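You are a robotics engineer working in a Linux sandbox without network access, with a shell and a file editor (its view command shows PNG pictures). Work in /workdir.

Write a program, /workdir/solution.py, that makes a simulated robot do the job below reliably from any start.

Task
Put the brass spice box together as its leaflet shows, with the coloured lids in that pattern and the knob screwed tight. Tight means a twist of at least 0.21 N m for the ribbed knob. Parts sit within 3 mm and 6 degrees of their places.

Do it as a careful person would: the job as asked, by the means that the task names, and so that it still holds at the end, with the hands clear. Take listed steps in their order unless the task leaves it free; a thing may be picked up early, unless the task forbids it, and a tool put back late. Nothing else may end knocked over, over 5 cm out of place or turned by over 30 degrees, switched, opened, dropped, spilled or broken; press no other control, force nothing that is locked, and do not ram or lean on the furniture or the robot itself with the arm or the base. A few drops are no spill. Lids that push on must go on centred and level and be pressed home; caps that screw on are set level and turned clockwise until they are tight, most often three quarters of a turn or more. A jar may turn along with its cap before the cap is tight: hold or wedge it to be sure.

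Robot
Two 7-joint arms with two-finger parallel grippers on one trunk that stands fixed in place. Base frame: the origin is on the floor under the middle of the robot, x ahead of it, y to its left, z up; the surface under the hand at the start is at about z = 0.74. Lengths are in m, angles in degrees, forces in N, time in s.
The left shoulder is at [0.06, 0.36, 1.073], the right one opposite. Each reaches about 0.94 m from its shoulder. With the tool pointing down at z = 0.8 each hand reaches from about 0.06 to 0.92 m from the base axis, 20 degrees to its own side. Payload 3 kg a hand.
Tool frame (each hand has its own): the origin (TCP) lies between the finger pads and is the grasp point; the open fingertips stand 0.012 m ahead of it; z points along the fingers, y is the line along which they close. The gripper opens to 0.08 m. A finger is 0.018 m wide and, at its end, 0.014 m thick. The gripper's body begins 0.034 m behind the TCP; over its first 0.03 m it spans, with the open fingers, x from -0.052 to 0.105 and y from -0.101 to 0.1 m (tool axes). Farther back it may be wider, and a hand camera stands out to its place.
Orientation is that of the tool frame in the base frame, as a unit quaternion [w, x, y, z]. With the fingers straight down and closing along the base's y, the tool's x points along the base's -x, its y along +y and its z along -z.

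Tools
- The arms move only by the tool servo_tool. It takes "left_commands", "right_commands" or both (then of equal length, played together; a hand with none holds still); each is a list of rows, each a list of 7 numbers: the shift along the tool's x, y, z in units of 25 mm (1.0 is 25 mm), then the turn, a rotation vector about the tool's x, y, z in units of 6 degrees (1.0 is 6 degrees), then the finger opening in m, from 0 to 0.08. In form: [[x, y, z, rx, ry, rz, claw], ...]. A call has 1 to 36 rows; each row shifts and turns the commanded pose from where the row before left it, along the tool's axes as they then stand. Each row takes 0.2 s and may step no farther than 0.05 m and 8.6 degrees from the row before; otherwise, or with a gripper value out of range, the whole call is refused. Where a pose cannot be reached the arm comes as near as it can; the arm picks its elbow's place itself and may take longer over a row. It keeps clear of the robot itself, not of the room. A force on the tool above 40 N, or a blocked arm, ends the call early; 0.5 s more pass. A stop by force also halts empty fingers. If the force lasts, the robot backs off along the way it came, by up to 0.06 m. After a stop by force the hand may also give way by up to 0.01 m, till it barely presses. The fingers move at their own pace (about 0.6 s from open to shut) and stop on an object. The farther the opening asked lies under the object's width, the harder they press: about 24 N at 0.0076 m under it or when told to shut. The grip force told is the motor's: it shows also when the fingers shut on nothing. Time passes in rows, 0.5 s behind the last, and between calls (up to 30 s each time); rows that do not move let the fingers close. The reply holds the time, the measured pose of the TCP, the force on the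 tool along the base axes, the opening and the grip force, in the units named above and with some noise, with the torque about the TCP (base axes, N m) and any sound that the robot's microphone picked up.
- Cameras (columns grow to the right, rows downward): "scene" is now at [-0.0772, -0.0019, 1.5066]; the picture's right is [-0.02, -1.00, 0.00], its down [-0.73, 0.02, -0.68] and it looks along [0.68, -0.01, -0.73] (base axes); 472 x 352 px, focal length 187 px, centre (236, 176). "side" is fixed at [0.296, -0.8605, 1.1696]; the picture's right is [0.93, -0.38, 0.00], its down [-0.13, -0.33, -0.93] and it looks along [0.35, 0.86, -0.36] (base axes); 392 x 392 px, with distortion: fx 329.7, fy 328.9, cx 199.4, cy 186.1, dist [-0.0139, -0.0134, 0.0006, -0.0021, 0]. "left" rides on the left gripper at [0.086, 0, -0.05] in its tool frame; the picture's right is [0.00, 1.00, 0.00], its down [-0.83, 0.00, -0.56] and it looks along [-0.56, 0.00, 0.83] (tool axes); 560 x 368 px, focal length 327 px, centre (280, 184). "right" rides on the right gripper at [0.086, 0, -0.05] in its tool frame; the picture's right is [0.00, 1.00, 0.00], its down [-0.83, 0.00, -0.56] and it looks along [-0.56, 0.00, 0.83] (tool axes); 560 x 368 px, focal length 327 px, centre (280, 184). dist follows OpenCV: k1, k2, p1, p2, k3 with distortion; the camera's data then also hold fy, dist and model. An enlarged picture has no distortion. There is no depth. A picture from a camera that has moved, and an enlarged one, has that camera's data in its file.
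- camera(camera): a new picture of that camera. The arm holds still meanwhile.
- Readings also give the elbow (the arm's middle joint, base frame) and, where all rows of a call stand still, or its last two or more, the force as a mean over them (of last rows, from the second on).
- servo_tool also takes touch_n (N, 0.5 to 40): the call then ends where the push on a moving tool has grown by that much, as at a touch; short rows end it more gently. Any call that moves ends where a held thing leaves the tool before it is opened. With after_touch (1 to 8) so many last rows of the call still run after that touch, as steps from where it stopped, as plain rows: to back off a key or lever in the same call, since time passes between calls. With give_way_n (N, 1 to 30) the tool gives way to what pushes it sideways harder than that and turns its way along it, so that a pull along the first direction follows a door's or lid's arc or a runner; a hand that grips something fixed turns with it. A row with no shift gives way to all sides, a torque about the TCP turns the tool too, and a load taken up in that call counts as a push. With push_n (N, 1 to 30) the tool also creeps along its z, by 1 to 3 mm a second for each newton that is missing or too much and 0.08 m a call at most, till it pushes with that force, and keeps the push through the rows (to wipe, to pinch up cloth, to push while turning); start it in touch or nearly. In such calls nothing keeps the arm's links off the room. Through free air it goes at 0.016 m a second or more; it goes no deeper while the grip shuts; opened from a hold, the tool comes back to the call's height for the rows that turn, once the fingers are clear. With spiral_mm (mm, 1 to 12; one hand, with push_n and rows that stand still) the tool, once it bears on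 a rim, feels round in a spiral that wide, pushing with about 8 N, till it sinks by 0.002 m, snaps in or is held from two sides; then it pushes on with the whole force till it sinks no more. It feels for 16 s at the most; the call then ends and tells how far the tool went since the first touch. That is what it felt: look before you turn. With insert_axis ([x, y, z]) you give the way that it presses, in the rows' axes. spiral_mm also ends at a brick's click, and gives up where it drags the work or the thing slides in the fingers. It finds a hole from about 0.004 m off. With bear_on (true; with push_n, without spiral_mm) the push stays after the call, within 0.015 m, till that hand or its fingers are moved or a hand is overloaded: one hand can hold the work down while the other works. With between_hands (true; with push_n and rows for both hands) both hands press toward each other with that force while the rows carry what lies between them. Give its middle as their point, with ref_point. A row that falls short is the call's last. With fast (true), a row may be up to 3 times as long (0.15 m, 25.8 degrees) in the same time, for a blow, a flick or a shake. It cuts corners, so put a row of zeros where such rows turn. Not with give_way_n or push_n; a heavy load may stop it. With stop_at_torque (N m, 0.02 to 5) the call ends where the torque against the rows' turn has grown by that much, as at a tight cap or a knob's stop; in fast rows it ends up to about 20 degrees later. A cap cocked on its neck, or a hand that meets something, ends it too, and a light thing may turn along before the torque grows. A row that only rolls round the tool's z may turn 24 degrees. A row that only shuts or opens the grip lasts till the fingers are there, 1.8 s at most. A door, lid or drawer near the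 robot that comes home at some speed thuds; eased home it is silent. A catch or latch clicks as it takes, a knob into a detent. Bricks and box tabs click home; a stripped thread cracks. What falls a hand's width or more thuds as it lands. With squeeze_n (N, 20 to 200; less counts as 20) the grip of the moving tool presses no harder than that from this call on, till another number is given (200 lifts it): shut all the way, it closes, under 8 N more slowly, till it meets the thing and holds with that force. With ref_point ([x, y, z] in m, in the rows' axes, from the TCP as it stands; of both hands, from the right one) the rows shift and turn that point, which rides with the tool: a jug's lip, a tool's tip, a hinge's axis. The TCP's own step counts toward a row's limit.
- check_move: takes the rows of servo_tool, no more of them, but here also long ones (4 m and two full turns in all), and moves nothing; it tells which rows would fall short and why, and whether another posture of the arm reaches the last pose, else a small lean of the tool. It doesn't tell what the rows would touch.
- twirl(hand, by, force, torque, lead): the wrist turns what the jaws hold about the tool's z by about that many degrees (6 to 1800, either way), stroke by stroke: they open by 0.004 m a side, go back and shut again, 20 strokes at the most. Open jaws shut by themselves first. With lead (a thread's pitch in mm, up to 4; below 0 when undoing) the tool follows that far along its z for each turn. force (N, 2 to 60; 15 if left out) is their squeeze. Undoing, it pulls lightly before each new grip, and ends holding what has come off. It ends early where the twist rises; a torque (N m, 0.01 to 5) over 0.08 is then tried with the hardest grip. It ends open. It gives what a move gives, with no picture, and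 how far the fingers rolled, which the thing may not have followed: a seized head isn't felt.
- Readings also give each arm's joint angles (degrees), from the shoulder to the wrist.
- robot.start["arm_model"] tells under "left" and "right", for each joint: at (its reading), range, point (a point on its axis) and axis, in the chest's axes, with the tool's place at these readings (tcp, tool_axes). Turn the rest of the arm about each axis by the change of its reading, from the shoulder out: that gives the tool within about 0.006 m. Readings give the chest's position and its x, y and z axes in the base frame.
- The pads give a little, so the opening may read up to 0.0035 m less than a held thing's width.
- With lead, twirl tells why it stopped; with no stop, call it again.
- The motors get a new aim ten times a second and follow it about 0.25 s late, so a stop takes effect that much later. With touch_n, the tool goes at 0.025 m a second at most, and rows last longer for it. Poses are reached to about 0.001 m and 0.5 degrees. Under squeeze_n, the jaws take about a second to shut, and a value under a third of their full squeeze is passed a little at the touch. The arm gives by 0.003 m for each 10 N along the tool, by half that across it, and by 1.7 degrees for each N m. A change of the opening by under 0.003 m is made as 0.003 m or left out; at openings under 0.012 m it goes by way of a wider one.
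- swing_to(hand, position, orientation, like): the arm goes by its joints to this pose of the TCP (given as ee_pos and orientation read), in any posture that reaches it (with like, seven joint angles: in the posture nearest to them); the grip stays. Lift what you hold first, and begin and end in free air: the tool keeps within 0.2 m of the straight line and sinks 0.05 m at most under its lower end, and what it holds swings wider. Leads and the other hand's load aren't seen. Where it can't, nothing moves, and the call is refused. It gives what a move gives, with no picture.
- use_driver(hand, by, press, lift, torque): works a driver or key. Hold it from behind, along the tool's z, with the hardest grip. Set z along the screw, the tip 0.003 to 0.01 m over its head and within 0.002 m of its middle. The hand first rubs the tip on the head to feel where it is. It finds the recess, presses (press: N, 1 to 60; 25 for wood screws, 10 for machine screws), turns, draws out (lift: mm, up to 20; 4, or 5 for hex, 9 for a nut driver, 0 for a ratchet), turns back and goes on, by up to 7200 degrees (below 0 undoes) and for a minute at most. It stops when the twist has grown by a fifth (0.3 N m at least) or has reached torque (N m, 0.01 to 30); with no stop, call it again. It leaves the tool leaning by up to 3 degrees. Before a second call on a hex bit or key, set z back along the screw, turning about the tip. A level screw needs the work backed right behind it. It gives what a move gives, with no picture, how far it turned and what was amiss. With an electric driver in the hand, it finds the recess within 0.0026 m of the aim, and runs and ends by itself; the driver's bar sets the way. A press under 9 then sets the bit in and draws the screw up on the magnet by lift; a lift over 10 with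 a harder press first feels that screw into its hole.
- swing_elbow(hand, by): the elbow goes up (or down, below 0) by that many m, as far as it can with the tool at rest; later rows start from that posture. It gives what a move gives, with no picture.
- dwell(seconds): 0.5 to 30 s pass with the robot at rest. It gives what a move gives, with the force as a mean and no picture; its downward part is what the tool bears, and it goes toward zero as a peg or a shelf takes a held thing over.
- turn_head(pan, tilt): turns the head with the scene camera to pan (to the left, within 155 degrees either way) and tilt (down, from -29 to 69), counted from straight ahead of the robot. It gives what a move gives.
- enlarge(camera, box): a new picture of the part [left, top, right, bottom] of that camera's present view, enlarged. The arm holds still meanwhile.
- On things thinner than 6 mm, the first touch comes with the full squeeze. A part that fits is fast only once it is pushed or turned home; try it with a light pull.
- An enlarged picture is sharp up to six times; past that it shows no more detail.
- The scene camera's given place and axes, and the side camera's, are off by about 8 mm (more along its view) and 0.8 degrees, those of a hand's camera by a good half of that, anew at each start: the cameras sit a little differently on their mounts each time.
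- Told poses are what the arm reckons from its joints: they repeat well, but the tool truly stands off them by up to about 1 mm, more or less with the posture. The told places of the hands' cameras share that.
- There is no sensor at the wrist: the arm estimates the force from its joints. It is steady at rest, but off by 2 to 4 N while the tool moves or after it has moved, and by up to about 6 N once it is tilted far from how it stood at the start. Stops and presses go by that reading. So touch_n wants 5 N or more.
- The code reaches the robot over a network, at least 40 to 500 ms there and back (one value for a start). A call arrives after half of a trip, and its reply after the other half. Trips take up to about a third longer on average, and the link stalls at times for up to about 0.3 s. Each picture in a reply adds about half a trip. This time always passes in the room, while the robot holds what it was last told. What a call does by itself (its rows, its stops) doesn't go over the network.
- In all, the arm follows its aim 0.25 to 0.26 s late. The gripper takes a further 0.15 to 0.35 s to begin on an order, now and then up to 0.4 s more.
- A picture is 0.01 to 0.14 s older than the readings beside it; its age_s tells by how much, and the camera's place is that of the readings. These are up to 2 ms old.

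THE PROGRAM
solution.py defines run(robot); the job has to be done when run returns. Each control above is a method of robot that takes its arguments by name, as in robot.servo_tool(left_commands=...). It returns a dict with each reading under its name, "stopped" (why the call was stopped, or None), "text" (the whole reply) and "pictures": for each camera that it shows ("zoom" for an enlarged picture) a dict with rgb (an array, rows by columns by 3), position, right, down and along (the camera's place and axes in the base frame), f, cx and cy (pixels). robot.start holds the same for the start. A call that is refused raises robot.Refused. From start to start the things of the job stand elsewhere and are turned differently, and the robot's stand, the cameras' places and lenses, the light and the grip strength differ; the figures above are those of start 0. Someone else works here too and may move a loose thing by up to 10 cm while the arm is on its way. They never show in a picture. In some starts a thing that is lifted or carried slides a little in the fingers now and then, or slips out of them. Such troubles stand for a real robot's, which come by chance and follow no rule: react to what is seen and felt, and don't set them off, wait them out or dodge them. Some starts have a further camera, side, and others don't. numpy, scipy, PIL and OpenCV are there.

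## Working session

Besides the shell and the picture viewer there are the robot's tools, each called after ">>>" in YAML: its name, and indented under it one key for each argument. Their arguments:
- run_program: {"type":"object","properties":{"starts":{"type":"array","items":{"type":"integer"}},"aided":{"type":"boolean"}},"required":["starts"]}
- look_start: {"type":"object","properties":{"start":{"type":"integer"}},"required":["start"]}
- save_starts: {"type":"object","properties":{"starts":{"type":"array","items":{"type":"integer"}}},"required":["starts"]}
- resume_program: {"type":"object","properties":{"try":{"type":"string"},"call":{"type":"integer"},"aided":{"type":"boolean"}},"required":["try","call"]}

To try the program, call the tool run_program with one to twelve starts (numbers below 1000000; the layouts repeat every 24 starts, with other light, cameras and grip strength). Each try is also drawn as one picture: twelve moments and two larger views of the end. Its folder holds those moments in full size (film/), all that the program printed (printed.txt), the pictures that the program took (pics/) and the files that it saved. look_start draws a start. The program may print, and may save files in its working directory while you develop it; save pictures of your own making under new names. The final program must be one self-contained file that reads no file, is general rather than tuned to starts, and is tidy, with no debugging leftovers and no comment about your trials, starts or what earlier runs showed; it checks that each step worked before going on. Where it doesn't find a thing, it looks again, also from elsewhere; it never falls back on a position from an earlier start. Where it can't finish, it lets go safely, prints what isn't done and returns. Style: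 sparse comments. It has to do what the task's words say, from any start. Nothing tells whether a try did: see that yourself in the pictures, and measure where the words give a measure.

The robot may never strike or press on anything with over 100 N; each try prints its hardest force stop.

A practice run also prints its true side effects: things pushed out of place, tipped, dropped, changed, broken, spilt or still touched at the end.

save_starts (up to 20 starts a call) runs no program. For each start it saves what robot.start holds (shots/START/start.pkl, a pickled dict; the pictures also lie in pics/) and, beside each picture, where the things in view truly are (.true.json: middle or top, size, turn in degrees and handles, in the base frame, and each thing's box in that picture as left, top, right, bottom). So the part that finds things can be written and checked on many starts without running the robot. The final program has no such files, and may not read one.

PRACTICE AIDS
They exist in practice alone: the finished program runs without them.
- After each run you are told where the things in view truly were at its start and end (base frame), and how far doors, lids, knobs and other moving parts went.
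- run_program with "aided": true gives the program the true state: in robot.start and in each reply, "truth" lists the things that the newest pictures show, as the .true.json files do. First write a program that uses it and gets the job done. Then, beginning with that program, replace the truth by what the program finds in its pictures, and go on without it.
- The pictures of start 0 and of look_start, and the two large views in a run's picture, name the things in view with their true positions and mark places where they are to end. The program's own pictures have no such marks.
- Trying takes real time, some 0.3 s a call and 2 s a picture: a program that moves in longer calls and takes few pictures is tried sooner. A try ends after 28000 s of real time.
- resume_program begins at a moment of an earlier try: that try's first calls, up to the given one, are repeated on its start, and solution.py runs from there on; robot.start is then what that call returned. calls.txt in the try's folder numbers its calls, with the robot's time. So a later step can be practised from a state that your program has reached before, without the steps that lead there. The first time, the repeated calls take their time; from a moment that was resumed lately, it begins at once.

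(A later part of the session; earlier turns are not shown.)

View /workdir/view/a.png

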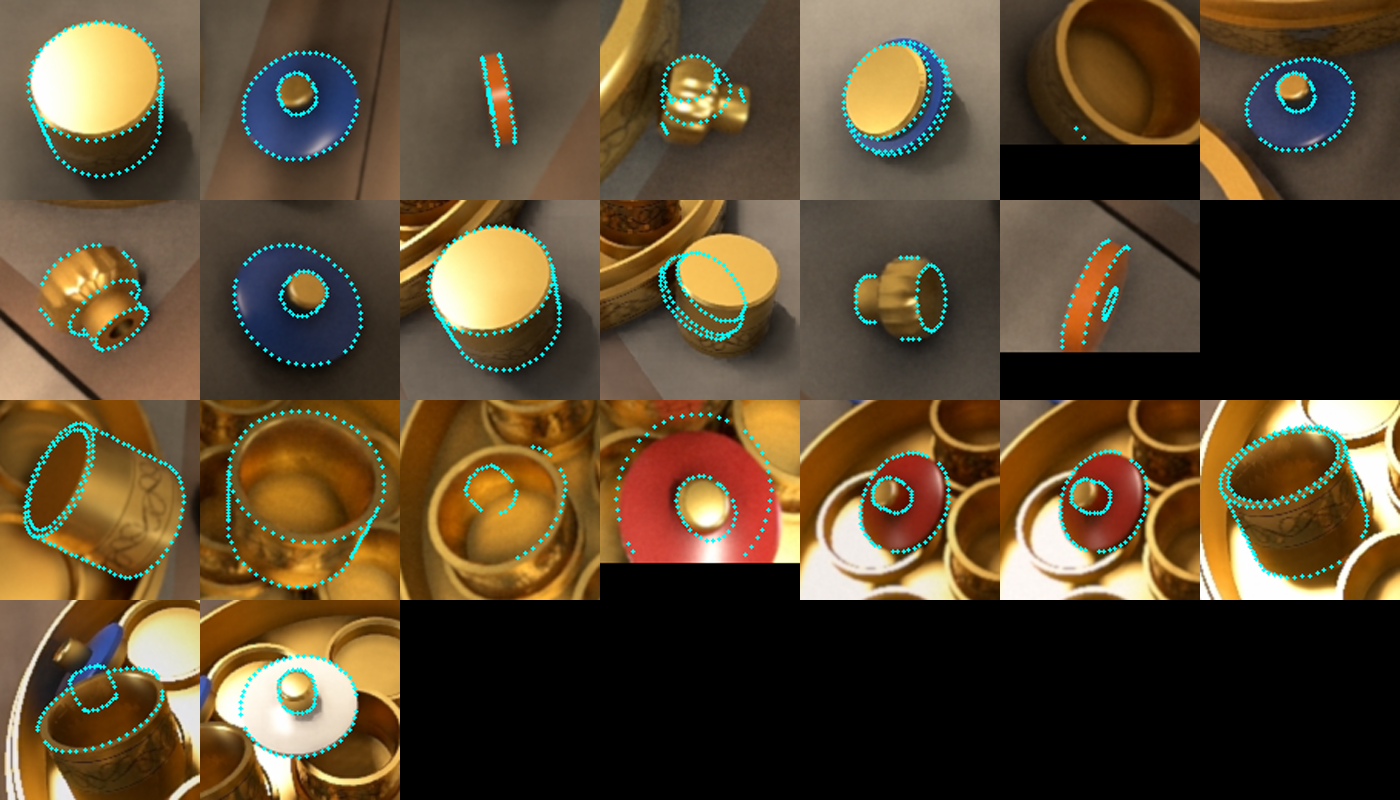

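```bash
cd /workdir/dev; ls; wc -l src/*.py; cat mk.sh; cat ed.py
```

```text
arm0.py
base.py
cal.pkl
cal0r.npy
cal16.pkl
e1.py
e10.py
e2.py
e3.py
e4.py
e5.py
e5h.py
e6.py
e6h.py
e7.py
e8.py
e9.py
ed.py
fit1.py
fitlib.py
fl.py
log.py
mk.sh
mont.py
prof.py
rep.py
rp.py
src
st.py
t16.py
t_16.py
t_a.py
t_b.py
t_c2.py
t_cal.py
t_col2.py
t_colour.py
t_d2.py
t_d3.py
t_dims.py
t_f.py
t_f1.py
t_far.py
t_far2.py
t_far3.py
t_h.py
t_lens.py
t_p.py
t_p0.py
t_p1.py
t_p2.py
t_pl2.py
t_plan.py
t_prof.py
t_r1.py
t_r2.py
t_true.py
t_v.py
t_wk.py
truecal.pkl
tw.py
util.py
v.py
wk16.pkl
  197 src/00_head.py
   93 src/10_picture.py
  194 src/20_fit.py
  163 src/30_find.py
   58 src/35_fallen.py
   47 src/40_calibrate.py
   58 src/45_clear.py
  193 src/50_arm.py
  101 src/60_bench.py
  123 src/65_plan.py
  319 src/70_job.py
 1546 total
#!/bin/bash
# usage: mk.sh extra-files...   (builds solution.py)
cd /workdir/dev; cat src/*.py "$@" > ../solution.py; python -c "import ast;ast.parse(open('../solution.py').read())"
def sub(f,a,b):
    s=open(f).read(); assert s.count(a)==1,(f,a,s.count(a)); open(f,'w').write(s.replace(a,b))
def between(f,a,b,new):
    s=open(f).read(); i=s.index(a); j=s.index(b,i); open(f,'w').write(s[:i]+new+s[j:])
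H,PI,FI,FD,CA,CL,A,B,P,J=['/workdir/dev/src/'+n+'.py' for n in '00_head 10_picture 20_fit 30_find 40_calibrate 45_clear 50_arm 60_bench 65_plan 70_job'.split()]
```

```bash
cd /workdir/dev; cat src/00_head.py src/10_picture.py
```

```text
"""Assembles the brass spice box after its leaflet."""
import itertools
from collections import Counter
from contextlib import suppress
from dataclasses import dataclass, replace
from functools import cached_property

import cv2
import numpy as np
from scipy.ndimage import minimum_filter1d
from scipy.optimize import least_squares
from scipy.spatial.transform import Rotation

TABLE = 0.74
FINGERTIP = 0.012
DOWN = np.diag([-1.0, 1.0, -1.0])

SEAT_PITCH = 0.056
SEAT_TOP = 0.011
TIN_FLOOR = 0.004
TIN_SHOULDER = 0.022
LID_PLUG = 0.0055
GLASS_TOP = 0.0386
BOSS_TOP = 0.051
STUD_TOP = 0.068


@dataclass(frozen=True)
class Shape:
    """A turned part. Its profile is (radius, height), edges (radius, height, arc), walls (radius, foot, top)."""
    profile: tuple
    edges: tuple = ()
    walls: tuple = ()
    grip_width: float = 0.0
    grip_height: float = 0.0

    @cached_property
    def radius(self):
        return max(radius for radius, _ in self.profile)

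    @property
    def height(self):
        return self.profile[-1][1]

    @property
    def waist(self):
        return np.mean([height for radius, height in self.profile if radius == self.radius])

    def depth(self, height, lean):
        """How far the part hangs below a point of its axis when it leans."""
        cos, sin = unit(abs(lean))
        return max(radius * sin + (height - z) * cos for radius, z in self.profile)


STUD = ((0.011, GLASS_TOP), (0.011, BOSS_TOP), (0.0046, BOSS_TOP), (0.0046, STUD_TOP))
SHAPES = {
    "tin": Shape(((0.097, 0.0), (0.097, 0.031)),
                 ((0.089, 0.031, "all"), (0.091, 0.031, "all"), (0.0925, 0.0285, "all"), (0.0965, 0.0235, "all"),
                  (0.0965, 0.001, "near"), (0.089, TIN_FLOOR, "far"))),
    "seat": Shape(((0.0245, 0.0), (0.0245, SEAT_TOP)),
                  ((0.023, SEAT_TOP, "near"), (0.0216, 0.0096, "far"), (0.0245, SEAT_TOP, "all"),
                   (0.0216, TIN_FLOOR, "far"), (0.0245, TIN_FLOOR, "near"))),
    "cup": Shape(((0.021, 0.0), (0.021, 0.034)),
                 ((0.021, 0.034, "all"), (0.0186, 0.034, "all"), (0.021, 0.0008, "near")),
                 ((0.021, 0.002, 0.032),), 0.042, 0.021),
    "lid": Shape(((0.018, 0.0), (0.018, 0.0055), (0.021, 0.0055), (0.021, 0.0088), (0.0063, 0.0098), (0.0063, 0.020)),
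                 ((0.0209, 0.0088, "far"), (0.0207, 0.0058, "near"), (0.0059, 0.0197, "far"), (0.0059, 0.010, "near"),
                  (0.0176, 0.0002, "under")), ((0.0063, 0.012, 0.018),), 0.0125, 0.012),
    "cover": Shape(((0.0975, 0.0), (0.0975, GLASS_TOP), *STUD),
                   ((0.0852, GLASS_TOP, "all"), (0.094, GLASS_TOP, "all"), (0.0968, 0.0015, "near"),
                    (0.0966, 0.032, "near"), (0.011, BOSS_TOP, "all"), (0.011, GLASS_TOP, "near")),
                   ((0.011, 0.041, 0.050),), 0.022, 0.0405),
    "stud": Shape(STUD, ((0.011, BOSS_TOP, "all"), (0.011, GLASS_TOP, "near"), (0.003, STUD_TOP, "far")),
                  ((0.011, 0.041, 0.050), (0.0038, 0.053, 0.066))),
    "washer": Shape(((0.0166, 0.0), (0.0166, 0.007)),
                    ((0.0166, 0.0063, "all"), (0.0166, 0.0, "near"), (0.0045, 0.007, "all"), (0.0045, 0.0, "under")),
                    (), 0.033, 0.002),
    "knob": Shape(((0.009, 0.0), (0.009, 0.010), (0.012, 0.010), (0.0155, 0.016), (0.0155, 0.023), (0.012, 0.028)),
                  ((0.012, 0.028, "all"), (0.009, 0.0, "near"), (0.012, 0.010, "under")),
                  ((0.0153, 0.016, 0.023), (0.0089, 0.001, 0.008)), 0.031, 0.011),
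    "post": Shape(((0.009, 0.0), (0.009, 0.008))),
}
SHAPES["rim"] = SHAPES["tin"]
SHAPES["upturned lid"] = replace(SHAPES["lid"], grip_width=0.042)
LID_COLOURS = ("white", "red", "green", "blue")


def unit(angle):
    a = np.radians(angle)
    return np.stack([np.cos(a), np.sin(a)], -1)


def heading(vector):
    return np.degrees(np.arctan2(vector[1], vector[0]))


def wrap(angle, period=360):
    return (angle + period / 2) % period - period / 2


def gap(a, b):
    return float(np.hypot(a[0] - b[0], a[1] - b[1]))


def ramp(value, low, high):
    return np.clip((value - low) / (high - low), 0, 1)


def pose(position, yaw=0.0, lean=(0.0, 0.0)):
    """Position, yaw, and the lean of the downward axis toward x and y (degrees)."""
    return np.array([*position, yaw, *lean], float)


def turn_of(p):
    lean = Rotation.from_rotvec([p[5], -p[4], 0], degrees=True)
    return (lean * Rotation.from_euler("z", p[3], degrees=True)).as_matrix()


def tool_axes(p):
    return turn_of(p) @ DOWN


def pose_from(position, turn, near_yaw):
    down = -turn[:, 2]
    sideways = np.hypot(down[0], down[1])
    lean = down[:2] / max(sideways, 1e-9) * np.degrees(np.arctan2(sideways, -down[2]))
    yaw = heading((turn_of(pose(position, 0, lean)).T @ turn)[:, 0])
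    return pose(position, near_yaw + wrap(yaw - near_yaw), lean)


def placed(points, p):
    return p[:3] + points @ turn_of(p).T


def shifted(p, shift):
    return p + np.r_[shift, np.zeros(6 - len(shift))]


def raised(p, height):
    return shifted(p, (0, 0, height))


def backed(p, distance):
    return shifted(p, -distance * tool_axes(p)[:, 2])


def turned(p, angle):
    return shifted(p, (0, 0, 0, angle))


def ring(radius, height, count=24):
    return np.c_[radius * unit(np.arange(count) * 360 / count), np.full(count, height)]


def box_corners(xs, ys, zs):
    return np.stack(np.meshgrid(xs, ys, zs, indexing="ij"), -1).reshape(-1, 3).astype(float)


@dataclass(eq=False)
class Part:
    """A part of the kit; its pose is that of the middle of its foot."""
    kind: str
    colour: str
    pose: np.ndarray
    score: float = 0.0
    contents: tuple = ()

    @property
    def shape(self):
        return SHAPES[self.kind]

    @property
    def xy(self):
        return self.pose[:2]

    def __str__(self):
        return self.kind if self.colour == "brass" else f"{self.colour} {self.kind}"

    def moved(self, new_pose):
        return replace(self, pose=np.array(new_pose, float))

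    def at(self, xy):
        return self.moved([*xy, *self.pose[2:]])

    def holding(self, inner):
        """A part given in this one's frame, as it stands in the base frame."""
        return inner.moved(pose(placed(inner.pose[:3], self.pose), self.pose[3]))

    def outermost(self):
        """The ring that stands out when looking at the tin: its own rim or its cover."""
        covers = [self.holding(inner) for inner in self.contents if inner.kind == "cover"]
        return covers[0] if covers else Part("rim", "brass", self.pose)


SEATS = np.vstack([[0, 0], SEAT_PITCH * unit(np.arange(6) * 60)])


class Picture:
    """A hand camera's picture, with the camera's mounting error taken out."""

    def __init__(self, shot, tool, opening, mount, tint):
        self.rgb = cv2.GaussianBlur(shot["rgb"].astype(np.float32), (0, 0), 0.6)
        self.f, self.centre = shot["f"], np.array([shot["cx"], shot["cy"]])
        self.told_eye = np.array(shot["position"])
        self.told_axes = np.column_stack([shot["right"], shot["down"], shot["along"]])
        self.tool, self.opening = tool, opening
        self.set_mount(mount)
        self.tint = tint or self.colour_cast()
        self.colours = self.classify(self.tint)

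    def set_mount(self, mount):
        self.eye, self.axes = self.mounted(mount)
        self.clear = self.mask_fingers(margin=0.002 if mount.any() else 0.007)

    def mounted(self, mount):
        return (self.told_eye + self.told_axes @ mount[:3],
                self.told_axes @ Rotation.from_rotvec(mount[3:]).as_matrix())

    def project(self, points, mount=None):
        eye, axes = (self.eye, self.axes) if mount is None else self.mounted(mount)
        local = (points - eye) @ axes
        return self.centre + self.f * local[..., :2] / np.maximum(local[..., 2:], 1e-3)

    def rays(self, pixels):
        flat = (np.asarray(pixels, float) - self.centre) / self.f
        return np.concatenate([flat, np.ones_like(flat[..., :1])], -1) @ self.axes.T

    def on_level(self, pixels, z):
        rays = self.rays(pixels)
        return self.eye + rays * (z - self.eye[2]) / np.minimum(rays[..., 2:], -1e-3)

    def sample(self, image, pixels):
        count = pixels.size // 2
        block = np.zeros((count // 512 + 1, 512, 2), np.float32)
        block.reshape(-1, 2)[:count] = pixels.reshape(-1, 2) - 0.5
        values = cv2.remap(image, block, None, cv2.INTER_LINEAR, borderMode=cv2.BORDER_CONSTANT)
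        return values.reshape(-1, *image.shape[2:])[:count].reshape(pixels.shape[:-1] + image.shape[2:])

    def shows(self, points):
        return self.sample(self.clear, self.project(points)) > 0.99

    def mask_fingers(self, margin):
        clear = np.ones(self.rgb.shape[:2], np.float32)
        inner = self.opening / 2 - margin
        blocks = ((0.009, 0.014, (-0.007, FINGERTIP + margin)), (0.011, 0.027, (-0.034, -0.022)))
        for side in (-1, 1):
            tip, root = (box_corners((-x - margin, x + margin), (side * inner, side * (inner + y + 2 * margin)), zs)
                         for x, y, zs in blocks)
            for corners in (tip, np.vstack([tip[::2], root])):
                pixels = self.project(self.tool[:3] + corners @ tool_axes(self.tool).T)
                cv2.fillConvexPoly(clear, cv2.convexHull(np.round(pixels).astype(np.int32)), 0)
        clear[:3] = clear[-3:] = clear[:, :3] = clear[:, -3:] = 0
        return clear

    def blank(self, corners):
        """Takes what lies behind a convex body out of the picture."""
        if ((corners - self.eye) @ self.axes[:, 2]).min() > 0.01:
            cv2.fillConvexPoly(self.clear, cv2.convexHull(np.round(self.project(corners)).astype(np.int32)), 0)

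    def chroma(self):
        logs = np.log(self.rgb + 4)
        return logs[..., 0] - logs[..., 1], logs[..., 2] - logs[..., 1]

    def colour_cast(self):
        """From the table and mats that fill a wide view."""
        red, blue = self.chroma()
        green = np.median(red + blue) / 2
        warm = np.clip(np.median(red - blue) / 2 - 0.2, -0.05, 0.05)
        return green + warm, green - warm

    def classify(self, tint):
        red, blue = (c - t for c, t in zip(self.chroma(), tint))
        light = self.rgb.mean(2)
        usual = np.median(light)
        pale = ramp(np.hypot(red - 0.08, blue + 0.10), 0.27, 0.17)
        orange = ramp(red + 0.25 * blue, 0.26, 0.36) * ramp(-blue - 0.45 * red, 0.15, 0.35)
        brass = ramp(-blue - 0.7 * red, 0.16, 0.30) * ramp(red, -0.15, -0.03) * ramp(-blue, 0.25, 0.40) * (1 - orange)
        colours = {
            "brass": np.maximum(brass, 0.8 * ramp(self.rgb[..., :2].min(2), 215, 240)),
            "orange": orange,
            "red": ramp(red + 0.6 * blue, 0.33, 0.50) * ramp(blue + 0.5 * red, 0.0, 0.1),
            "green": ramp(-red, 0.05, 0.25) * ramp(-blue, 0.05, 0.2),
            "blue": ramp(blue, 0.08, 0.25) * ramp(blue - red, 0.35, 0.55),
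            "white": pale * ramp(light / usual, 1.15, 1.4),
            "navy": ramp(blue, 0.03, 0.12),
        }
        colours["any"] = np.max([colours[name] for name in ("brass", "orange", "red", "green", "blue")], 0)
        return {name: value.astype(np.float32) for name, value in colours.items()}
```

```bash
cd /workdir/dev; cat src/20_fit.py src/35_fallen.py
```

```text
def outline(shape, eye):
    """Points and tangents of a shape's edges as seen from eye, all in the shape's own frame."""
    points, tangents = [], []
    for radius, height, arc in shape.edges:
        circle = ring(radius, height, int(np.clip(radius * 2400, 24, 120)))
        normals = circle * [1, 1, 0] / radius
        sight = eye - circle
        facing = (normals * sight).sum(1) / np.linalg.norm(sight, axis=1)
        if eye[2] > height:
            keep = {"all": facing < 2, "near": facing > 0.03, "far": facing < -0.03, "under": facing > 2}[arc]
        else:
            keep = facing > 0.03 if arc == "far" else facing < 2
        points.append(circle[keep])
        tangents.append(np.cross([0, 0, 1], normals[keep]))
    reach = np.hypot(eye[0], eye[1])
    for radius, foot, top in shape.walls:
        if reach > 0.3 * abs(eye[2]) + radius:
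            heights = np.linspace(foot, top, max(4, int((top - foot) / 0.002)))
            for side in (-1, 1):
                xy = radius * unit(heading(eye) + side * np.degrees(np.arccos(radius / reach)))
                points.append(np.array([[*xy, z] for z in heights]))
                tangents.append(np.tile([0.0, 0.0, 1.0], (len(heights), 1)))
    return np.vstack(points), np.vstack(tangents)


def sight_at(points, eye, z):
    return points[:, :2] + (eye - points)[:, :2] * ((z - points[:, 2]) / (eye[2] - points[:, 2]))[:, None]


def hidden_by(points, eye, xy, radius, foot, top):
    """Whether an upright cylinder stands between the points and the eye."""
    low = sight_at(points, eye, np.maximum(points[:, 2], foot))
    run = sight_at(points, eye, min(top, eye[2])) - low
    along = np.clip(((xy - low) * run).sum(1) / np.maximum((run ** 2).sum(1), 1e-12), 0, 1)
    return (points[:, 2] < top - 0.001) & (np.linalg.norm(low + along[:, None] * run - xy, axis=1) < radius)


def cylinders_of(part):
    x, y, z = part.pose[:3]
    if part.kind in ("tin", "post"):
        return []
    if part.kind == "lid":
        return [((x, y), 0.022, z, z + 0.010), ((x, y), 0.0075, z, z + 0.021)]
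    if part.kind == "cover":
        return [((x, y), 0.012, z + GLASS_TOP, z + BOSS_TOP), ((x, y), 0.005, z + BOSS_TOP, z + STUD_TOP)]
    return [((x, y), part.shape.radius + 0.001, z, z + part.shape.height)]


def hides_itself(part, points, eye):
    """Whether a solid part hides points of its own, all in the part's frame."""
    if part.kind in ("tin", "rim", "cover"):
        return np.zeros(len(points), bool)
    rays = (eye - points) / np.linalg.norm(eye - points, axis=1, keepdims=True)
    x, y, z = np.moveaxis(points + np.arange(0.003, 0.03, 0.0015)[:, None, None] * rays, -1, 0)
    radii, heights = np.transpose(part.shape.profile)
    return (np.hypot(x, y) < np.interp(z, heights, radii, left=0, right=0) - 0.0002).any(0)


def visible_outline(picture, part, others):
    eye = (picture.eye - part.pose[:3]) @ turn_of(part.pose)
    points, tangents = outline(part.shape, eye)
    if part.kind == "tin":
        for offset in np.c_[SEATS, np.zeros(7)]:
            seat, along = outline(SHAPES["seat"], eye - offset)
            seat += offset
            keep = np.linalg.norm(sight_at(seat, eye, part.shape.height), axis=1) < 0.087
            points, tangents = np.vstack([points, seat[keep]]), np.vstack([tangents, along[keep]])
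    world = placed(points, part.pose)
    keep = picture.shows(world) & ~hides_itself(part, points, eye)
    contents = [part.holding(inner) for inner in part.contents]
    for cylinder in [c for other in (*others, *contents) for c in cylinders_of(other)]:
        keep &= ~hidden_by(world, picture.eye, *cylinder)
    points, tangents = points[keep], tangents[keep]
    for inner, standing in zip(part.contents, contents):
        more, along = visible_outline(picture, standing, [*others, *(c for c in contents if c is not standing)])
        points, tangents = np.vstack([points, more + inner.pose[:3]]), np.vstack([tangents, along])
    return points, tangents


def image_normals(picture, points, tangents, p):
    pixels = picture.project(placed(points, p))
    along = picture.project(placed(points + 1e-4 * tangents, p)) - pixels
    return pixels, along[:, ::-1] * [1, -1] / np.linalg.norm(along, axis=1, keepdims=True)


def edge_strength(picture, pixels, normals):
    step = picture.sample(picture.rgb, pixels + 0.7 * normals) - picture.sample(picture.rgb, pixels - 0.7 * normals)
    return np.linalg.norm(step, axis=-1)


def pixels_per_metre(picture, part):
    return picture.f / max((part.pose[:3] + [0, 0, part.shape.height / 2] - picture.eye) @ picture.axes[:, 2], 0.03)


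def slide(picture, part, others, span, shifts=None):
    """Shifts a part over a grid to where its edges lie best on the picture's."""
    points, tangents = visible_outline(picture, part, others)
    if len(points) < 12:
        return part
    if shifts is None:
        step = max(0.8 / pixels_per_metre(picture, part), span / 12)
        line = np.arange(-round(span / step), round(span / step) + 1) * step
        shifts = box_corners(line, line, [0.0])
    _, normals = image_normals(picture, points, tangents, part.pose)
    strength = edge_strength(picture, picture.project(placed(points, part.pose) + shifts[:, None]), normals)
    best = shifts[np.argmax((strength / (strength + 25)).mean(1))]
    return part.moved(shifted(part.pose, best))


@dataclass
class Match:
    """Model points paired with the picture's edges."""
    picture: Picture
    points: np.ndarray
    pixels: np.ndarray
    normals: np.ndarray
    weights: np.ndarray

    def misses(self, p, mount=None):
        return ((self.picture.project(placed(self.points, p), mount) - self.pixels) * self.normals).sum(1)


def match_edges(picture, part, others, window):
    points, tangents = visible_outline(picture, part, others)
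    if len(points) < 12:
        return None
    pixels, normals = image_normals(picture, points, tangents, part.pose)
    offsets = np.arange(-window, window + 0.01, 0.25)
    strength = edge_strength(picture, pixels[:, None] + offsets[:, None] * normals[:, None], normals[:, None])
    peaks = (strength[:, 1:-1] >= strength[:, :-2]) & (strength[:, 1:-1] > strength[:, 2:])
    merit = peaks * np.sqrt(strength[:, 1:-1]) * np.exp(-(offsets[1:-1] / window) ** 2)
    best = merit.argmax(1) + 1
    peak = strength[np.arange(len(best)), best] * (merit.max(1) > 0)
    return Match(picture, points, pixels + offsets[best, None] * normals, normals, ramp(peak, 3, 20))


XY, XYZ, XYZ_YAW, FREE = (0, 1), (0, 1, 2), (0, 1, 2, 3), (0, 1, 2, 4, 5)
POSE_UNITS = np.array([0.001, 0.001, 0.001, 1.0, 1.0, 1.0])


def refine_jointly(pictures, part, others, free):
    """Fits the part to the pictures' edges; its score becomes the share of its outline that is borne out."""
    def changed(change):
        p = part.pose.copy()
        p[list(free)] += change * POSE_UNITS[list(free)]
        return p

    def misses(change):
        return np.concatenate([match.weights * match.misses(changed(change)) for match in matches] + [0.2 * change])

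    scale = pixels_per_metre(pictures[0], part)
    for window in (max(2.5, 0.0012 * scale), max(2.0, 0.0007 * scale), max(1.5, 0.0005 * scale)):
        matches = [match for picture in pictures if (match := match_edges(picture, part, others, window))]
        if not matches:
            return replace(part, score=0.0)
        fit = least_squares(misses, np.zeros(len(free)), loss="cauchy", f_scale=window / 4, max_nfev=12)
        part = part.moved(changed(fit.x))
    tolerance = max(0.8, 0.0003 * scale)
    borne = np.concatenate([match.weights * (np.abs(match.misses(part.pose)) < tolerance) for match in matches])
    return replace(part, score=float(borne.mean()) * len(matches) / len(pictures))


def refine(picture, part, others=(), free=XY):
    return refine_jointly([picture], part, others, free)


def locate(picture, part, others, span):
    """The height is fitted too, as the arm's reckoning of it is off by a few millimetres at long reach."""
    free = XYZ_YAW if part.kind == "tin" else XYZ
    return refine(picture, refine(picture, slide(picture, part, others, span), others, free), others, free)


def turn_tin(picture, tin):
    """Finds the tin by its rim, and then which way its seats lie."""
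    def merit(candidate):
        points, tangents = visible_outline(picture, candidate, ())
        if len(points) < 12:
            return 0
        strength = edge_strength(picture, *image_normals(picture, points, tangents, candidate.pose))
        return np.mean(strength / (strength + 25))

    tin = tin.at(locate(picture, tin.outermost(), (), 0.018).xy)
    turns = np.arange(-180, 180, 2) if tin.contents else np.arange(-30, 30, 1.5)
    return max((tin.moved(turned(tin.pose, turn)) for turn in turns), key=merit)


def fit_held(picture, part):
    """Fits a part between the fingers, where it may have slid along the pads or swung about the line of closing."""
    line = np.linspace(-0.009, 0.009, 19)
    shifts = box_corners(line, (-0.001, 0.0, 0.001), line) @ tool_axes(picture.tool).T
    trials = [refine(picture, refine(picture, start, (), XYZ), (), FREE) for start in (part, slide(picture, part, (), 0, shifts))]
    return trials[trials[1].score > trials[0].score + 0.05]


def edge_maps(picture, known):
    """For each of eight directions, how clear an edge lies nearby that no known part accounts for."""
    unexplained = picture.clear.copy()
    for part in known:
        points, tangents = visible_outline(picture, part, [other for other in known if other is not part])
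        for ends in picture.project(placed(points[:, None] + np.array([-0.003, 0.003])[:, None] * tangents[:, None],
                                           part.pose)):
            cv2.line(unexplained, *ends.astype(int).tolist(), 0.3, 3)
    down, right = np.gradient(picture.rgb, axis=(0, 1))
    strengths = np.array([np.linalg.norm(x * right + y * down, axis=2) for x, y in unit(np.arange(8) * 22.5)])
    strengths = np.maximum(strengths - np.roll(strengths, 4, 0), 0)
    strengths = (unexplained * strengths / (strengths + 10)).astype(np.float32)
    return np.array([cv2.GaussianBlur(cv2.dilate(strength, np.ones((3, 3))), (0, 0), 1.5) for strength in strengths])


def edge_merit(picture, maps, part, shifts):
    points, tangents = visible_outline(picture, part, ())
    pixels, normals = image_normals(picture, points[::2], tangents[::2], part.pose)
    middle = placed(np.array([0, 0, part.shape.height / 2]), part.pose)
    moves = np.round(picture.project(middle + shifts) - picture.project(middle)).astype(int)
    _, height, width = maps.shape
    directions = np.round(heading(normals.T) / 22.5).astype(int) % 8
    starts = directions * height * width + pixels.astype(int) @ [1, width]
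    return maps.take(starts[:, None] + moves @ [1, width], mode="clip").sum(0) / (len(starts) + 10)


def leans_to_try():
    for lean in range(0, 181, 18):
        count = int(20 * np.sin(np.radians(lean))) + 1
        yield from lean * unit(np.arange(count) * 360 / count)


def find_fallen(pictures, missing, spots, known):
    """Searches for a part in any attitude, with its lowest point level with one of the spots."""
    shape, maps, trials = missing.shape, [edge_maps(picture, known) for picture in pictures], []
    cells = np.unique((spots - spots.min(0)) // 0.045, axis=0, return_inverse=True)[1].ravel()
    for cell, lean in itertools.product(range(cells.max() + 1), leans_to_try()):
        middles = spots[cells == cell] + [0, 0, shape.depth(shape.height / 2, np.hypot(*lean))]
        part = missing.moved(backed(pose(middles.mean(0), 0, lean), -shape.height / 2))
        shifts = middles - middles.mean(0)
        merit = sum(edge_merit(picture, edges, part, shifts) for picture, edges in zip(pictures, maps))
        trials.append(replace(part, pose=shifted(part.pose, shifts[merit.argmax()]), score=merit.max()))
    trials = sorted(trials, key=lambda part: -part.score)[:24]
    for keep in (12, 6, 3, 1):
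        trials = [refine_jointly(pictures, part, known, FREE) for part in trials]
        trials = sorted(trials, key=lambda part: -part.score * is_apart(part, known))[:keep]
    return trials[0]


def middle_of(part):
    return placed(np.array([0, 0, part.shape.height / 2]), part.pose)


def is_apart(part, others):
    small = [other for other in others if other.shape.radius < 0.05]
    return all(np.linalg.norm(middle_of(part) - middle_of(other)) > 0.012 for other in small)
```

```bash
cd /workdir/dev; cat src/30_find.py src/40_calibrate.py src/45_clear.py
```

```text
@dataclass(frozen=True)
class Board:
    """A leaflet on its stand: its foot runs from the right corner to the left one, and it leans back."""
    right: np.ndarray
    left: np.ndarray

    SLOPE, LENGTH, DEPTH = 60, 0.31, 0.195

    @property
    def width(self):
        return gap(self.left, self.right)

    @property
    def axes(self):
        """Rows: backward, leftward, upward."""
        x, y = (self.left - self.right) / self.width
        return np.array([[y, -x, 0], [x, y, 0], [0, 0, 1]])

    def face(self, leftward, upward):
        back, rise = unit(self.SLOPE)
        return np.r_[self.right, TABLE] + np.stack([upward * back, leftward, upward * rise], -1) @ self.axes

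    def corners(self, margin):
        across = (-margin, self.width + margin)
        plate = np.r_[self.right, TABLE] + box_corners((-margin, self.DEPTH + margin), across, [0.0]) @ self.axes
        return np.vstack([plate, self.face(np.array(across), np.full(2, self.LENGTH))])

    def distance(self, points):
        back, left, up = np.moveaxis((points - np.r_[self.right, TABLE]) @ self.axes.T, -1, 0)
        cos, sin = unit(self.SLOPE)
        front = np.maximum(up * cos - back * sin, up - self.LENGTH * sin)
        beside = np.abs(left - self.width / 2) - self.width / 2
        return np.where((front > 0) & (beside > 0), np.hypot(front, beside), np.maximum(front, beside))


def seen_mean(pictures, colour, points):
    """The mean strength of a colour at the points, over the pictures that show them."""
    total, count = 0, 0
    for picture in pictures:
        pixels = picture.project(points)
        clear = picture.sample(picture.clear, pixels) > 0.99
        total, count = total + clear * picture.sample(picture.colours[colour], pixels), count + clear
    return total / np.maximum(count, 1), count > 0


def find_boards(pictures):
    """Looks for long straight lines where paper meets the table."""
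    xs, ys = np.arange(0.6, 1.0, 0.002), np.arange(-0.9, 0.7, 0.004)
    paper, seen = seen_mean(pictures, "white", box_corners(xs, ys, [TABLE]).reshape(len(xs), len(ys), 3))
    evidence = np.where(seen & np.roll(seen, 4, 0), np.roll(paper, -1, 0) - np.roll(paper, 3, 0) - 0.3, -0.02)
    boards, widest = [], 115
    while len(boards) < 3:
        best = (12, None, None)
        for slope in np.arange(-0.3, 0.3, 0.01):
            rows = np.arange(-150, len(xs) + 150)[:, None] + np.round(slope * ys / 0.002).astype(int)
            inside = (rows >= 4) & (rows < len(xs) - 1)
            sums = np.cumsum(np.where(inside, evidence[rows * inside, np.arange(len(ys))], -1), 1)
            gains = sums - minimum_filter1d(sums, widest, origin=widest // 2, mode="nearest")
            line, last = np.unravel_index(gains.argmax(), gains.shape)
            if gains[line, last] > best[0]:
                first = last + 1 - sums[line, last::-1][:widest].argmin()
                best = (gains[line, last], rows[line, [first, last]], [first, last])
        if best[1] is None:
            break
        right, left = np.c_[xs[best[1]] - 0.002, ys[best[2]] + [-0.002, 0.002]]
        boards.append(Board(right, left))
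        evidence[:, (ys > right[1] - 0.08) & (ys < left[1] + 0.08)] = -1
    return [board for board in boards if is_printed(pictures, board)]


def is_printed(pictures, board):
    spots = board.face(*np.meshgrid(np.arange(0, board.width, 0.004), np.arange(0.01, 0.2, 0.004)))
    inks = [seen_mean(pictures, colour, spots) for colour in ("orange", "red", "green", "blue")]
    return sum(ink.sum() / max(seen.sum(), 1) for ink, seen in inks) > 0.004


def read_pattern(pictures, boards):
    """The lids' colours in the leaflet's view from above, anticlockwise from the right, or None."""
    pattern, best = None, 0.08
    dots = (0.020 * unit(np.arange(6) * 60) * [-1, 1])[:, None] + 0.005 * unit(np.arange(6) * 60)
    for board, picture in itertools.product(boards, pictures):
        middles = box_corners(np.arange(0.0, board.width, 0.002), np.arange(0.025, 0.07, 0.002), [0])[:, :2]
        spots = board.face(*np.moveaxis(middles[:, None, None] + dots, -1, 0))
        around = board.face(*np.moveaxis(middles[:, None] + 0.041 * unit(np.arange(12) * 30), -1, 0))
        red, blue = (picture.sample(c, picture.project(spots)).mean(-1) for c in picture.chroma())
        inks = np.array([red + 0.5 * blue, -red - 0.3 * blue, blue])
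        order = np.argsort(-inks, axis=-1)
        ranked = np.take_along_axis(inks, order, -1)
        apart = (np.sort(np.hstack(order[..., :2]), axis=1) == np.arange(6)).all(1)
        paper = picture.sample(picture.colours["white"], picture.project(around)).mean(1)
        merit = (ranked[..., 1] - ranked[..., 2]).min(0) * apart * picture.shows(spots).all((1, 2)) * (paper > 0.6)
        if merit.max(initial=0) > best:
            best = merit.max()
            pairs = order[:, merit.argmax(), :2]
            pattern = [LID_COLOURS[1 + np.argwhere(pairs == dot)[0, 0]] for dot in range(6)]
    return pattern


def marks_of(kind, colour):
    """Rings that tell a part: (colour, radius, height on the near side, height on the far side, weight)."""
    brass = "brass"
    return {
        "tin": [(brass, 0.087, 0.015, 0.025, 0.4), (brass, 0.06, 0.01, 0.01, 0.3), (brass, 0.03, 0.01, 0.01, 0.3),
                (brass, 0.106, 0.0, 0.031, -0.9)],
        "rim": [(brass, 0.092, 0.028, 0.028, 1.0), (brass, 0.106, 0.0, 0.031, -0.9)],
        "cover": [(brass, 0.091, 0.037, 0.037, 0.8), (brass, 0.006, 0.046, 0.046, 0.2), (brass, 0.106, 0.0, 0.039, -0.7),
                  (brass, 0.05, 0.039, 0.039, -0.5)],
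        "cup": [(brass, 0.018, 0.004, 0.033, 0.7), (brass, 0.009, 0.017, 0.017, 0.3), (brass, 0.0255, 0.0, 0.034, -0.8),
                ("navy", 0.034, 0.0, 0.0, -0.35)],
        "lid": [(colour, 0.0175, 0.009, 0.009, 0.45), (colour, 0.013, 0.010, 0.010, 0.2), (brass, 0.003, 0.017, 0.017, 0.35),
                (colour, 0.026, 0.004, 0.009, -0.7), (colour, 0.003, 0.017, 0.017, -0.2 * (colour != "white"))],
        "washer": [("orange", 0.0125, 0.006, 0.006, 0.6), ("orange", 0.008, 0.006, 0.006, 0.4),
                   ("orange", 0.021, 0.0, 0.006, -0.8), ("orange", 0.001, 0.006, 0.006, -0.2)],
        "knob": [(brass, 0.0115, 0.017, 0.023, 0.6), (brass, 0.002, 0.027, 0.027, 0.4), (brass, 0.0195, 0.004, 0.026, -0.9),
                 ("navy", 0.028, 0.0, 0.0, -0.35)],
    }[kind]


def likeness(picture, kind, colour, feet):
    """How much the picture looks like the part at each of the feet, and how much of the part it would show."""
    toward = picture.eye[:2] - feet[:, :2]
    score, shown = np.zeros(len(feet)), []
    for name, radius, near, far, weight in marks_of(kind, colour):
        circle = ring(radius, 0, 6 if radius < 0.005 else 16 if radius < 0.04 else 32)
        points = feet[:, None] + circle
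        points[..., 2] += np.where(toward @ circle[:, :2].T > 0, near, far)
        pixels = picture.project(points)
        clear = picture.sample(picture.clear, pixels) > 0.99
        score += weight * (picture.sample(picture.colours[name], pixels) * clear).sum(1) / np.maximum(clear.sum(1), 1)
        shown.append(clear.mean(1))
    large = SHAPES[kind].radius > 0.05
    return score, ramp(np.mean(shown, 0), 0.3, 0.8) if large else ramp(np.min(shown, 0), 0.45, 0.9)


def candidates(pictures, kind, colour, low, high, z=TABLE):
    """The places within a rectangle that look most like the part, best first."""
    shape = SHAPES[kind]
    step = 0.006 if shape.radius > 0.05 else 0.003
    feet = box_corners(np.arange(low[0], high[0], step), np.arange(low[1], high[1], step), [z])
    name, radius, near, _, _ = marks_of(kind, colour)[0]
    probes = feet[:, None] + ring(radius, near, 5)
    strength, seen = seen_mean(pictures, name, probes)
    feet = feet[strength.sum(1) > 0.35 * np.maximum(seen.sum(1), 1)]
    if not len(feet):
        return []
    scores, weights = np.moveaxis([likeness(picture, kind, colour, feet) for picture in pictures], 1, 0)
    merit = (scores * weights).sum(0) / np.maximum(weights.sum(0), 0.6)
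    found = []
    while merit.max() > 0.3:
        best = merit.argmax()
        found.append(Part(kind, colour, pose(feet[best]), merit[best]))
        merit[np.linalg.norm(feet - feet[best], axis=1) < 1.5 * shape.radius] = 0
    return found


def find_clutter(pictures):
    """Posts that stand for whatever coloured things are left in the pictures."""
    xs, ys, zs = np.arange(0.25, 1.0, 0.012), np.arange(-0.66, 0.6, 0.012), TABLE + np.arange(0.004, 0.06, 0.01)
    columns = box_corners(xs, ys, zs).reshape(-1, len(zs), 3)
    heights = np.cumprod(seen_mean(pictures, "any", columns)[0] > 0.7, axis=1).sum(1)
    return [Part("post", "", pose(column[height - 1])) for column, height in zip(columns, heights) if height]


MOUNT_UNITS = np.array([0.001] * 3 + [np.radians(0.1)] * 3)
MOUNT_PRIOR = np.array([0.3] * 3 + [0.6] * 3)


def softened(misses, slack):
    return np.sign(misses) * slack * np.sqrt(np.log1p((misses / slack) ** 2))


def adjust(pictures, tins, mount, rounds):
    """Fits the camera's mount and one pose of the tin to all pictures, beginning from one pose per picture."""
    def unpack(values):
        return values[:6] * MOUNT_UNITS, pose([*values[6:8] / 1000, TABLE], values[8])

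    def misses(values):
        mount, p = unpack(values)
        edges = np.concatenate([m.weights * m.misses(p, mount) for m in matches])
        return np.r_[softened(edges, slack), MOUNT_PRIOR * values[:6]]

    guess = np.r_[mount / MOUNT_UNITS, np.mean([tin.xy for tin in tins], 0) * 1000, tins[0].pose[3]]
    for window, slack in rounds:
        matches = [m for m in (match_edges(picture, tin, (), window) for picture, tin in zip(pictures, tins)) if m]
        if len(matches) < 3:
            return mount, replace(tins[0], score=0.0)
        guess = least_squares(misses, guess, max_nfev=8).x
        mount, p = unpack(guess)
        tins = [tins[0].moved(p)] * len(pictures)
        for picture in pictures:
            picture.set_mount(mount)
    return mount, replace(tins[0], score=np.mean([np.mean(m.weights * (np.abs(m.misses(p)) < 0.8)) for m in matches]))


def calibrate(pictures, tin):
    """Solves for a camera's mounting error from pictures of the tin taken from several sides."""
    trials = []
    for ahead in np.linspace(-0.018, 0.018, 7):
        mount = np.array([0, 0, ahead, 0, 0, 0])
        for picture in pictures:
            picture.set_mount(mount)
        start = turn_tin(pictures[1], tin)
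        tins = [slide(picture, slide(picture, start, (), 0.018), (), 0.003) for picture in pictures]
        trials.append(adjust(pictures, tins, mount, ((3.0, 3.0), (3.0, 1.0), (2.0, 0.6))))
    mount, tin = max(trials, key=lambda trial: trial[1].score)
    for picture in pictures:
        picture.set_mount(mount)
    return adjust(pictures, [tin] * len(pictures), mount, ((3.0, 1.0), (2.0, 0.5), (1.5, 0.4), (1.5, 0.4)))


def shell(xs, ys, zs, spacing):
    """Points on the faces of a box."""
    points = box_corners(*(np.linspace(*span, int(abs(span[1] - span[0]) / spacing) + 2) for span in (xs, ys, zs)))
    return points[((points == points.min(0)) | (points == points.max(0))).any(1)]


HAND_BODY = np.vstack([shell((-0.022, 0.022), (-0.102, 0.102), (-0.06, -0.034), 0.02),
                       shell((-0.032, 0.032), (-0.102, 0.102), (-0.10, -0.075), 0.035),
                       shell((-0.052, -0.03), (-0.018, 0.018), (-0.088, -0.042), 0.025),
                       shell((0.068, 0.106), (-0.018, 0.018), (-0.088, -0.045), 0.025),
                       *(ring(0.055, z, 12) for z in (-0.12, -0.16, -0.2, -0.25))])
SIGHT_LINE = np.linspace((0.086, 0.0, -0.05), (0.025, 0.0, 0.005), 6)


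def hand_points(opening):
    inner = opening / 2
    finger = np.vstack([shell((-0.009, 0.009), (inner, inner + 0.0136), (-0.007, FINGERTIP), 0.008),
                        shell((-0.0105, 0.0105), (inner + 0.01, inner + 0.026), (-0.034, -0.022), 0.015)])
    return np.vstack([finger, finger * [1, -1, 1], HAND_BODY])


def disc(radius, height):
    return np.vstack([ring(r, height, int(r / 0.002) + 1) for r in np.linspace(0, radius, int(radius / 0.012) + 2)])


def hull_of(part, margin):
    top = max([inner.pose[2] + inner.shape.height for inner in part.contents] + [part.shape.height])
    rim = min(top, 0.062 if part.contents else GLASS_TOP)
    radius = part.shape.radius + margin
    return part.pose[:3] + np.vstack([ring(radius, 0), ring(radius, rim + margin), ring(0.016, top + margin)])


def tubes_of(part):
    """A part as upright tubes: (x, y, inner radius, outer radius, top)."""
    x, y, z = part.pose[:3]
    tubes = {"tin": [(0.089, 0.097, 0.031), (-1, 0.097, SEAT_TOP)],
             "lid": [(-1, 0.0215, 0.010), (-1, 0.0065, 0.020)],
             "cover": [(-1, 0.0975, GLASS_TOP), (-1, 0.011, BOSS_TOP), (-1, 0.004, 0.067)]}
    return [(x, y, inner, outer, z + top) for inner, outer, top in
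            tubes.get(part.kind, [(-1, part.shape.radius, part.shape.height)])]


def clearance(points, poses, parts, boards):
    """For each pose of the tool, the least distance (up to 0.03 m) from its points to the parts and leaflets."""
    least = np.full(len(poses), 0.03)
    tubes = np.array([tube for part in parts for tube in tubes_of(part)]).reshape(-1, 5)
    for index, p in enumerate(poses):
        world = p[:3] + points @ tool_axes(p).T
        low = world[world[:, 2] < tubes[:, 4].max(initial=0) + 0.03]
        x, y, inner, outer, top = tubes[np.hypot(*(tubes[:, :2] - p[:2]).T) < tubes[:, 3] + 0.25].T[..., None]
        radius = np.hypot(low[:, 0] - x, low[:, 1] - y)
        beside, above = np.maximum(inner - radius, radius - outer), low[:, 2] - top
        away = np.where((beside > 0) & (above > 0), np.hypot(beside, above), np.maximum(beside, above))
        off_table = (p[2] + HAND_BODY @ tool_axes(p)[2]).min() - TABLE
        least[index] = min(away.min(initial=0.03), off_table, *(board.distance(world).min() for board in boards))
    return least
```

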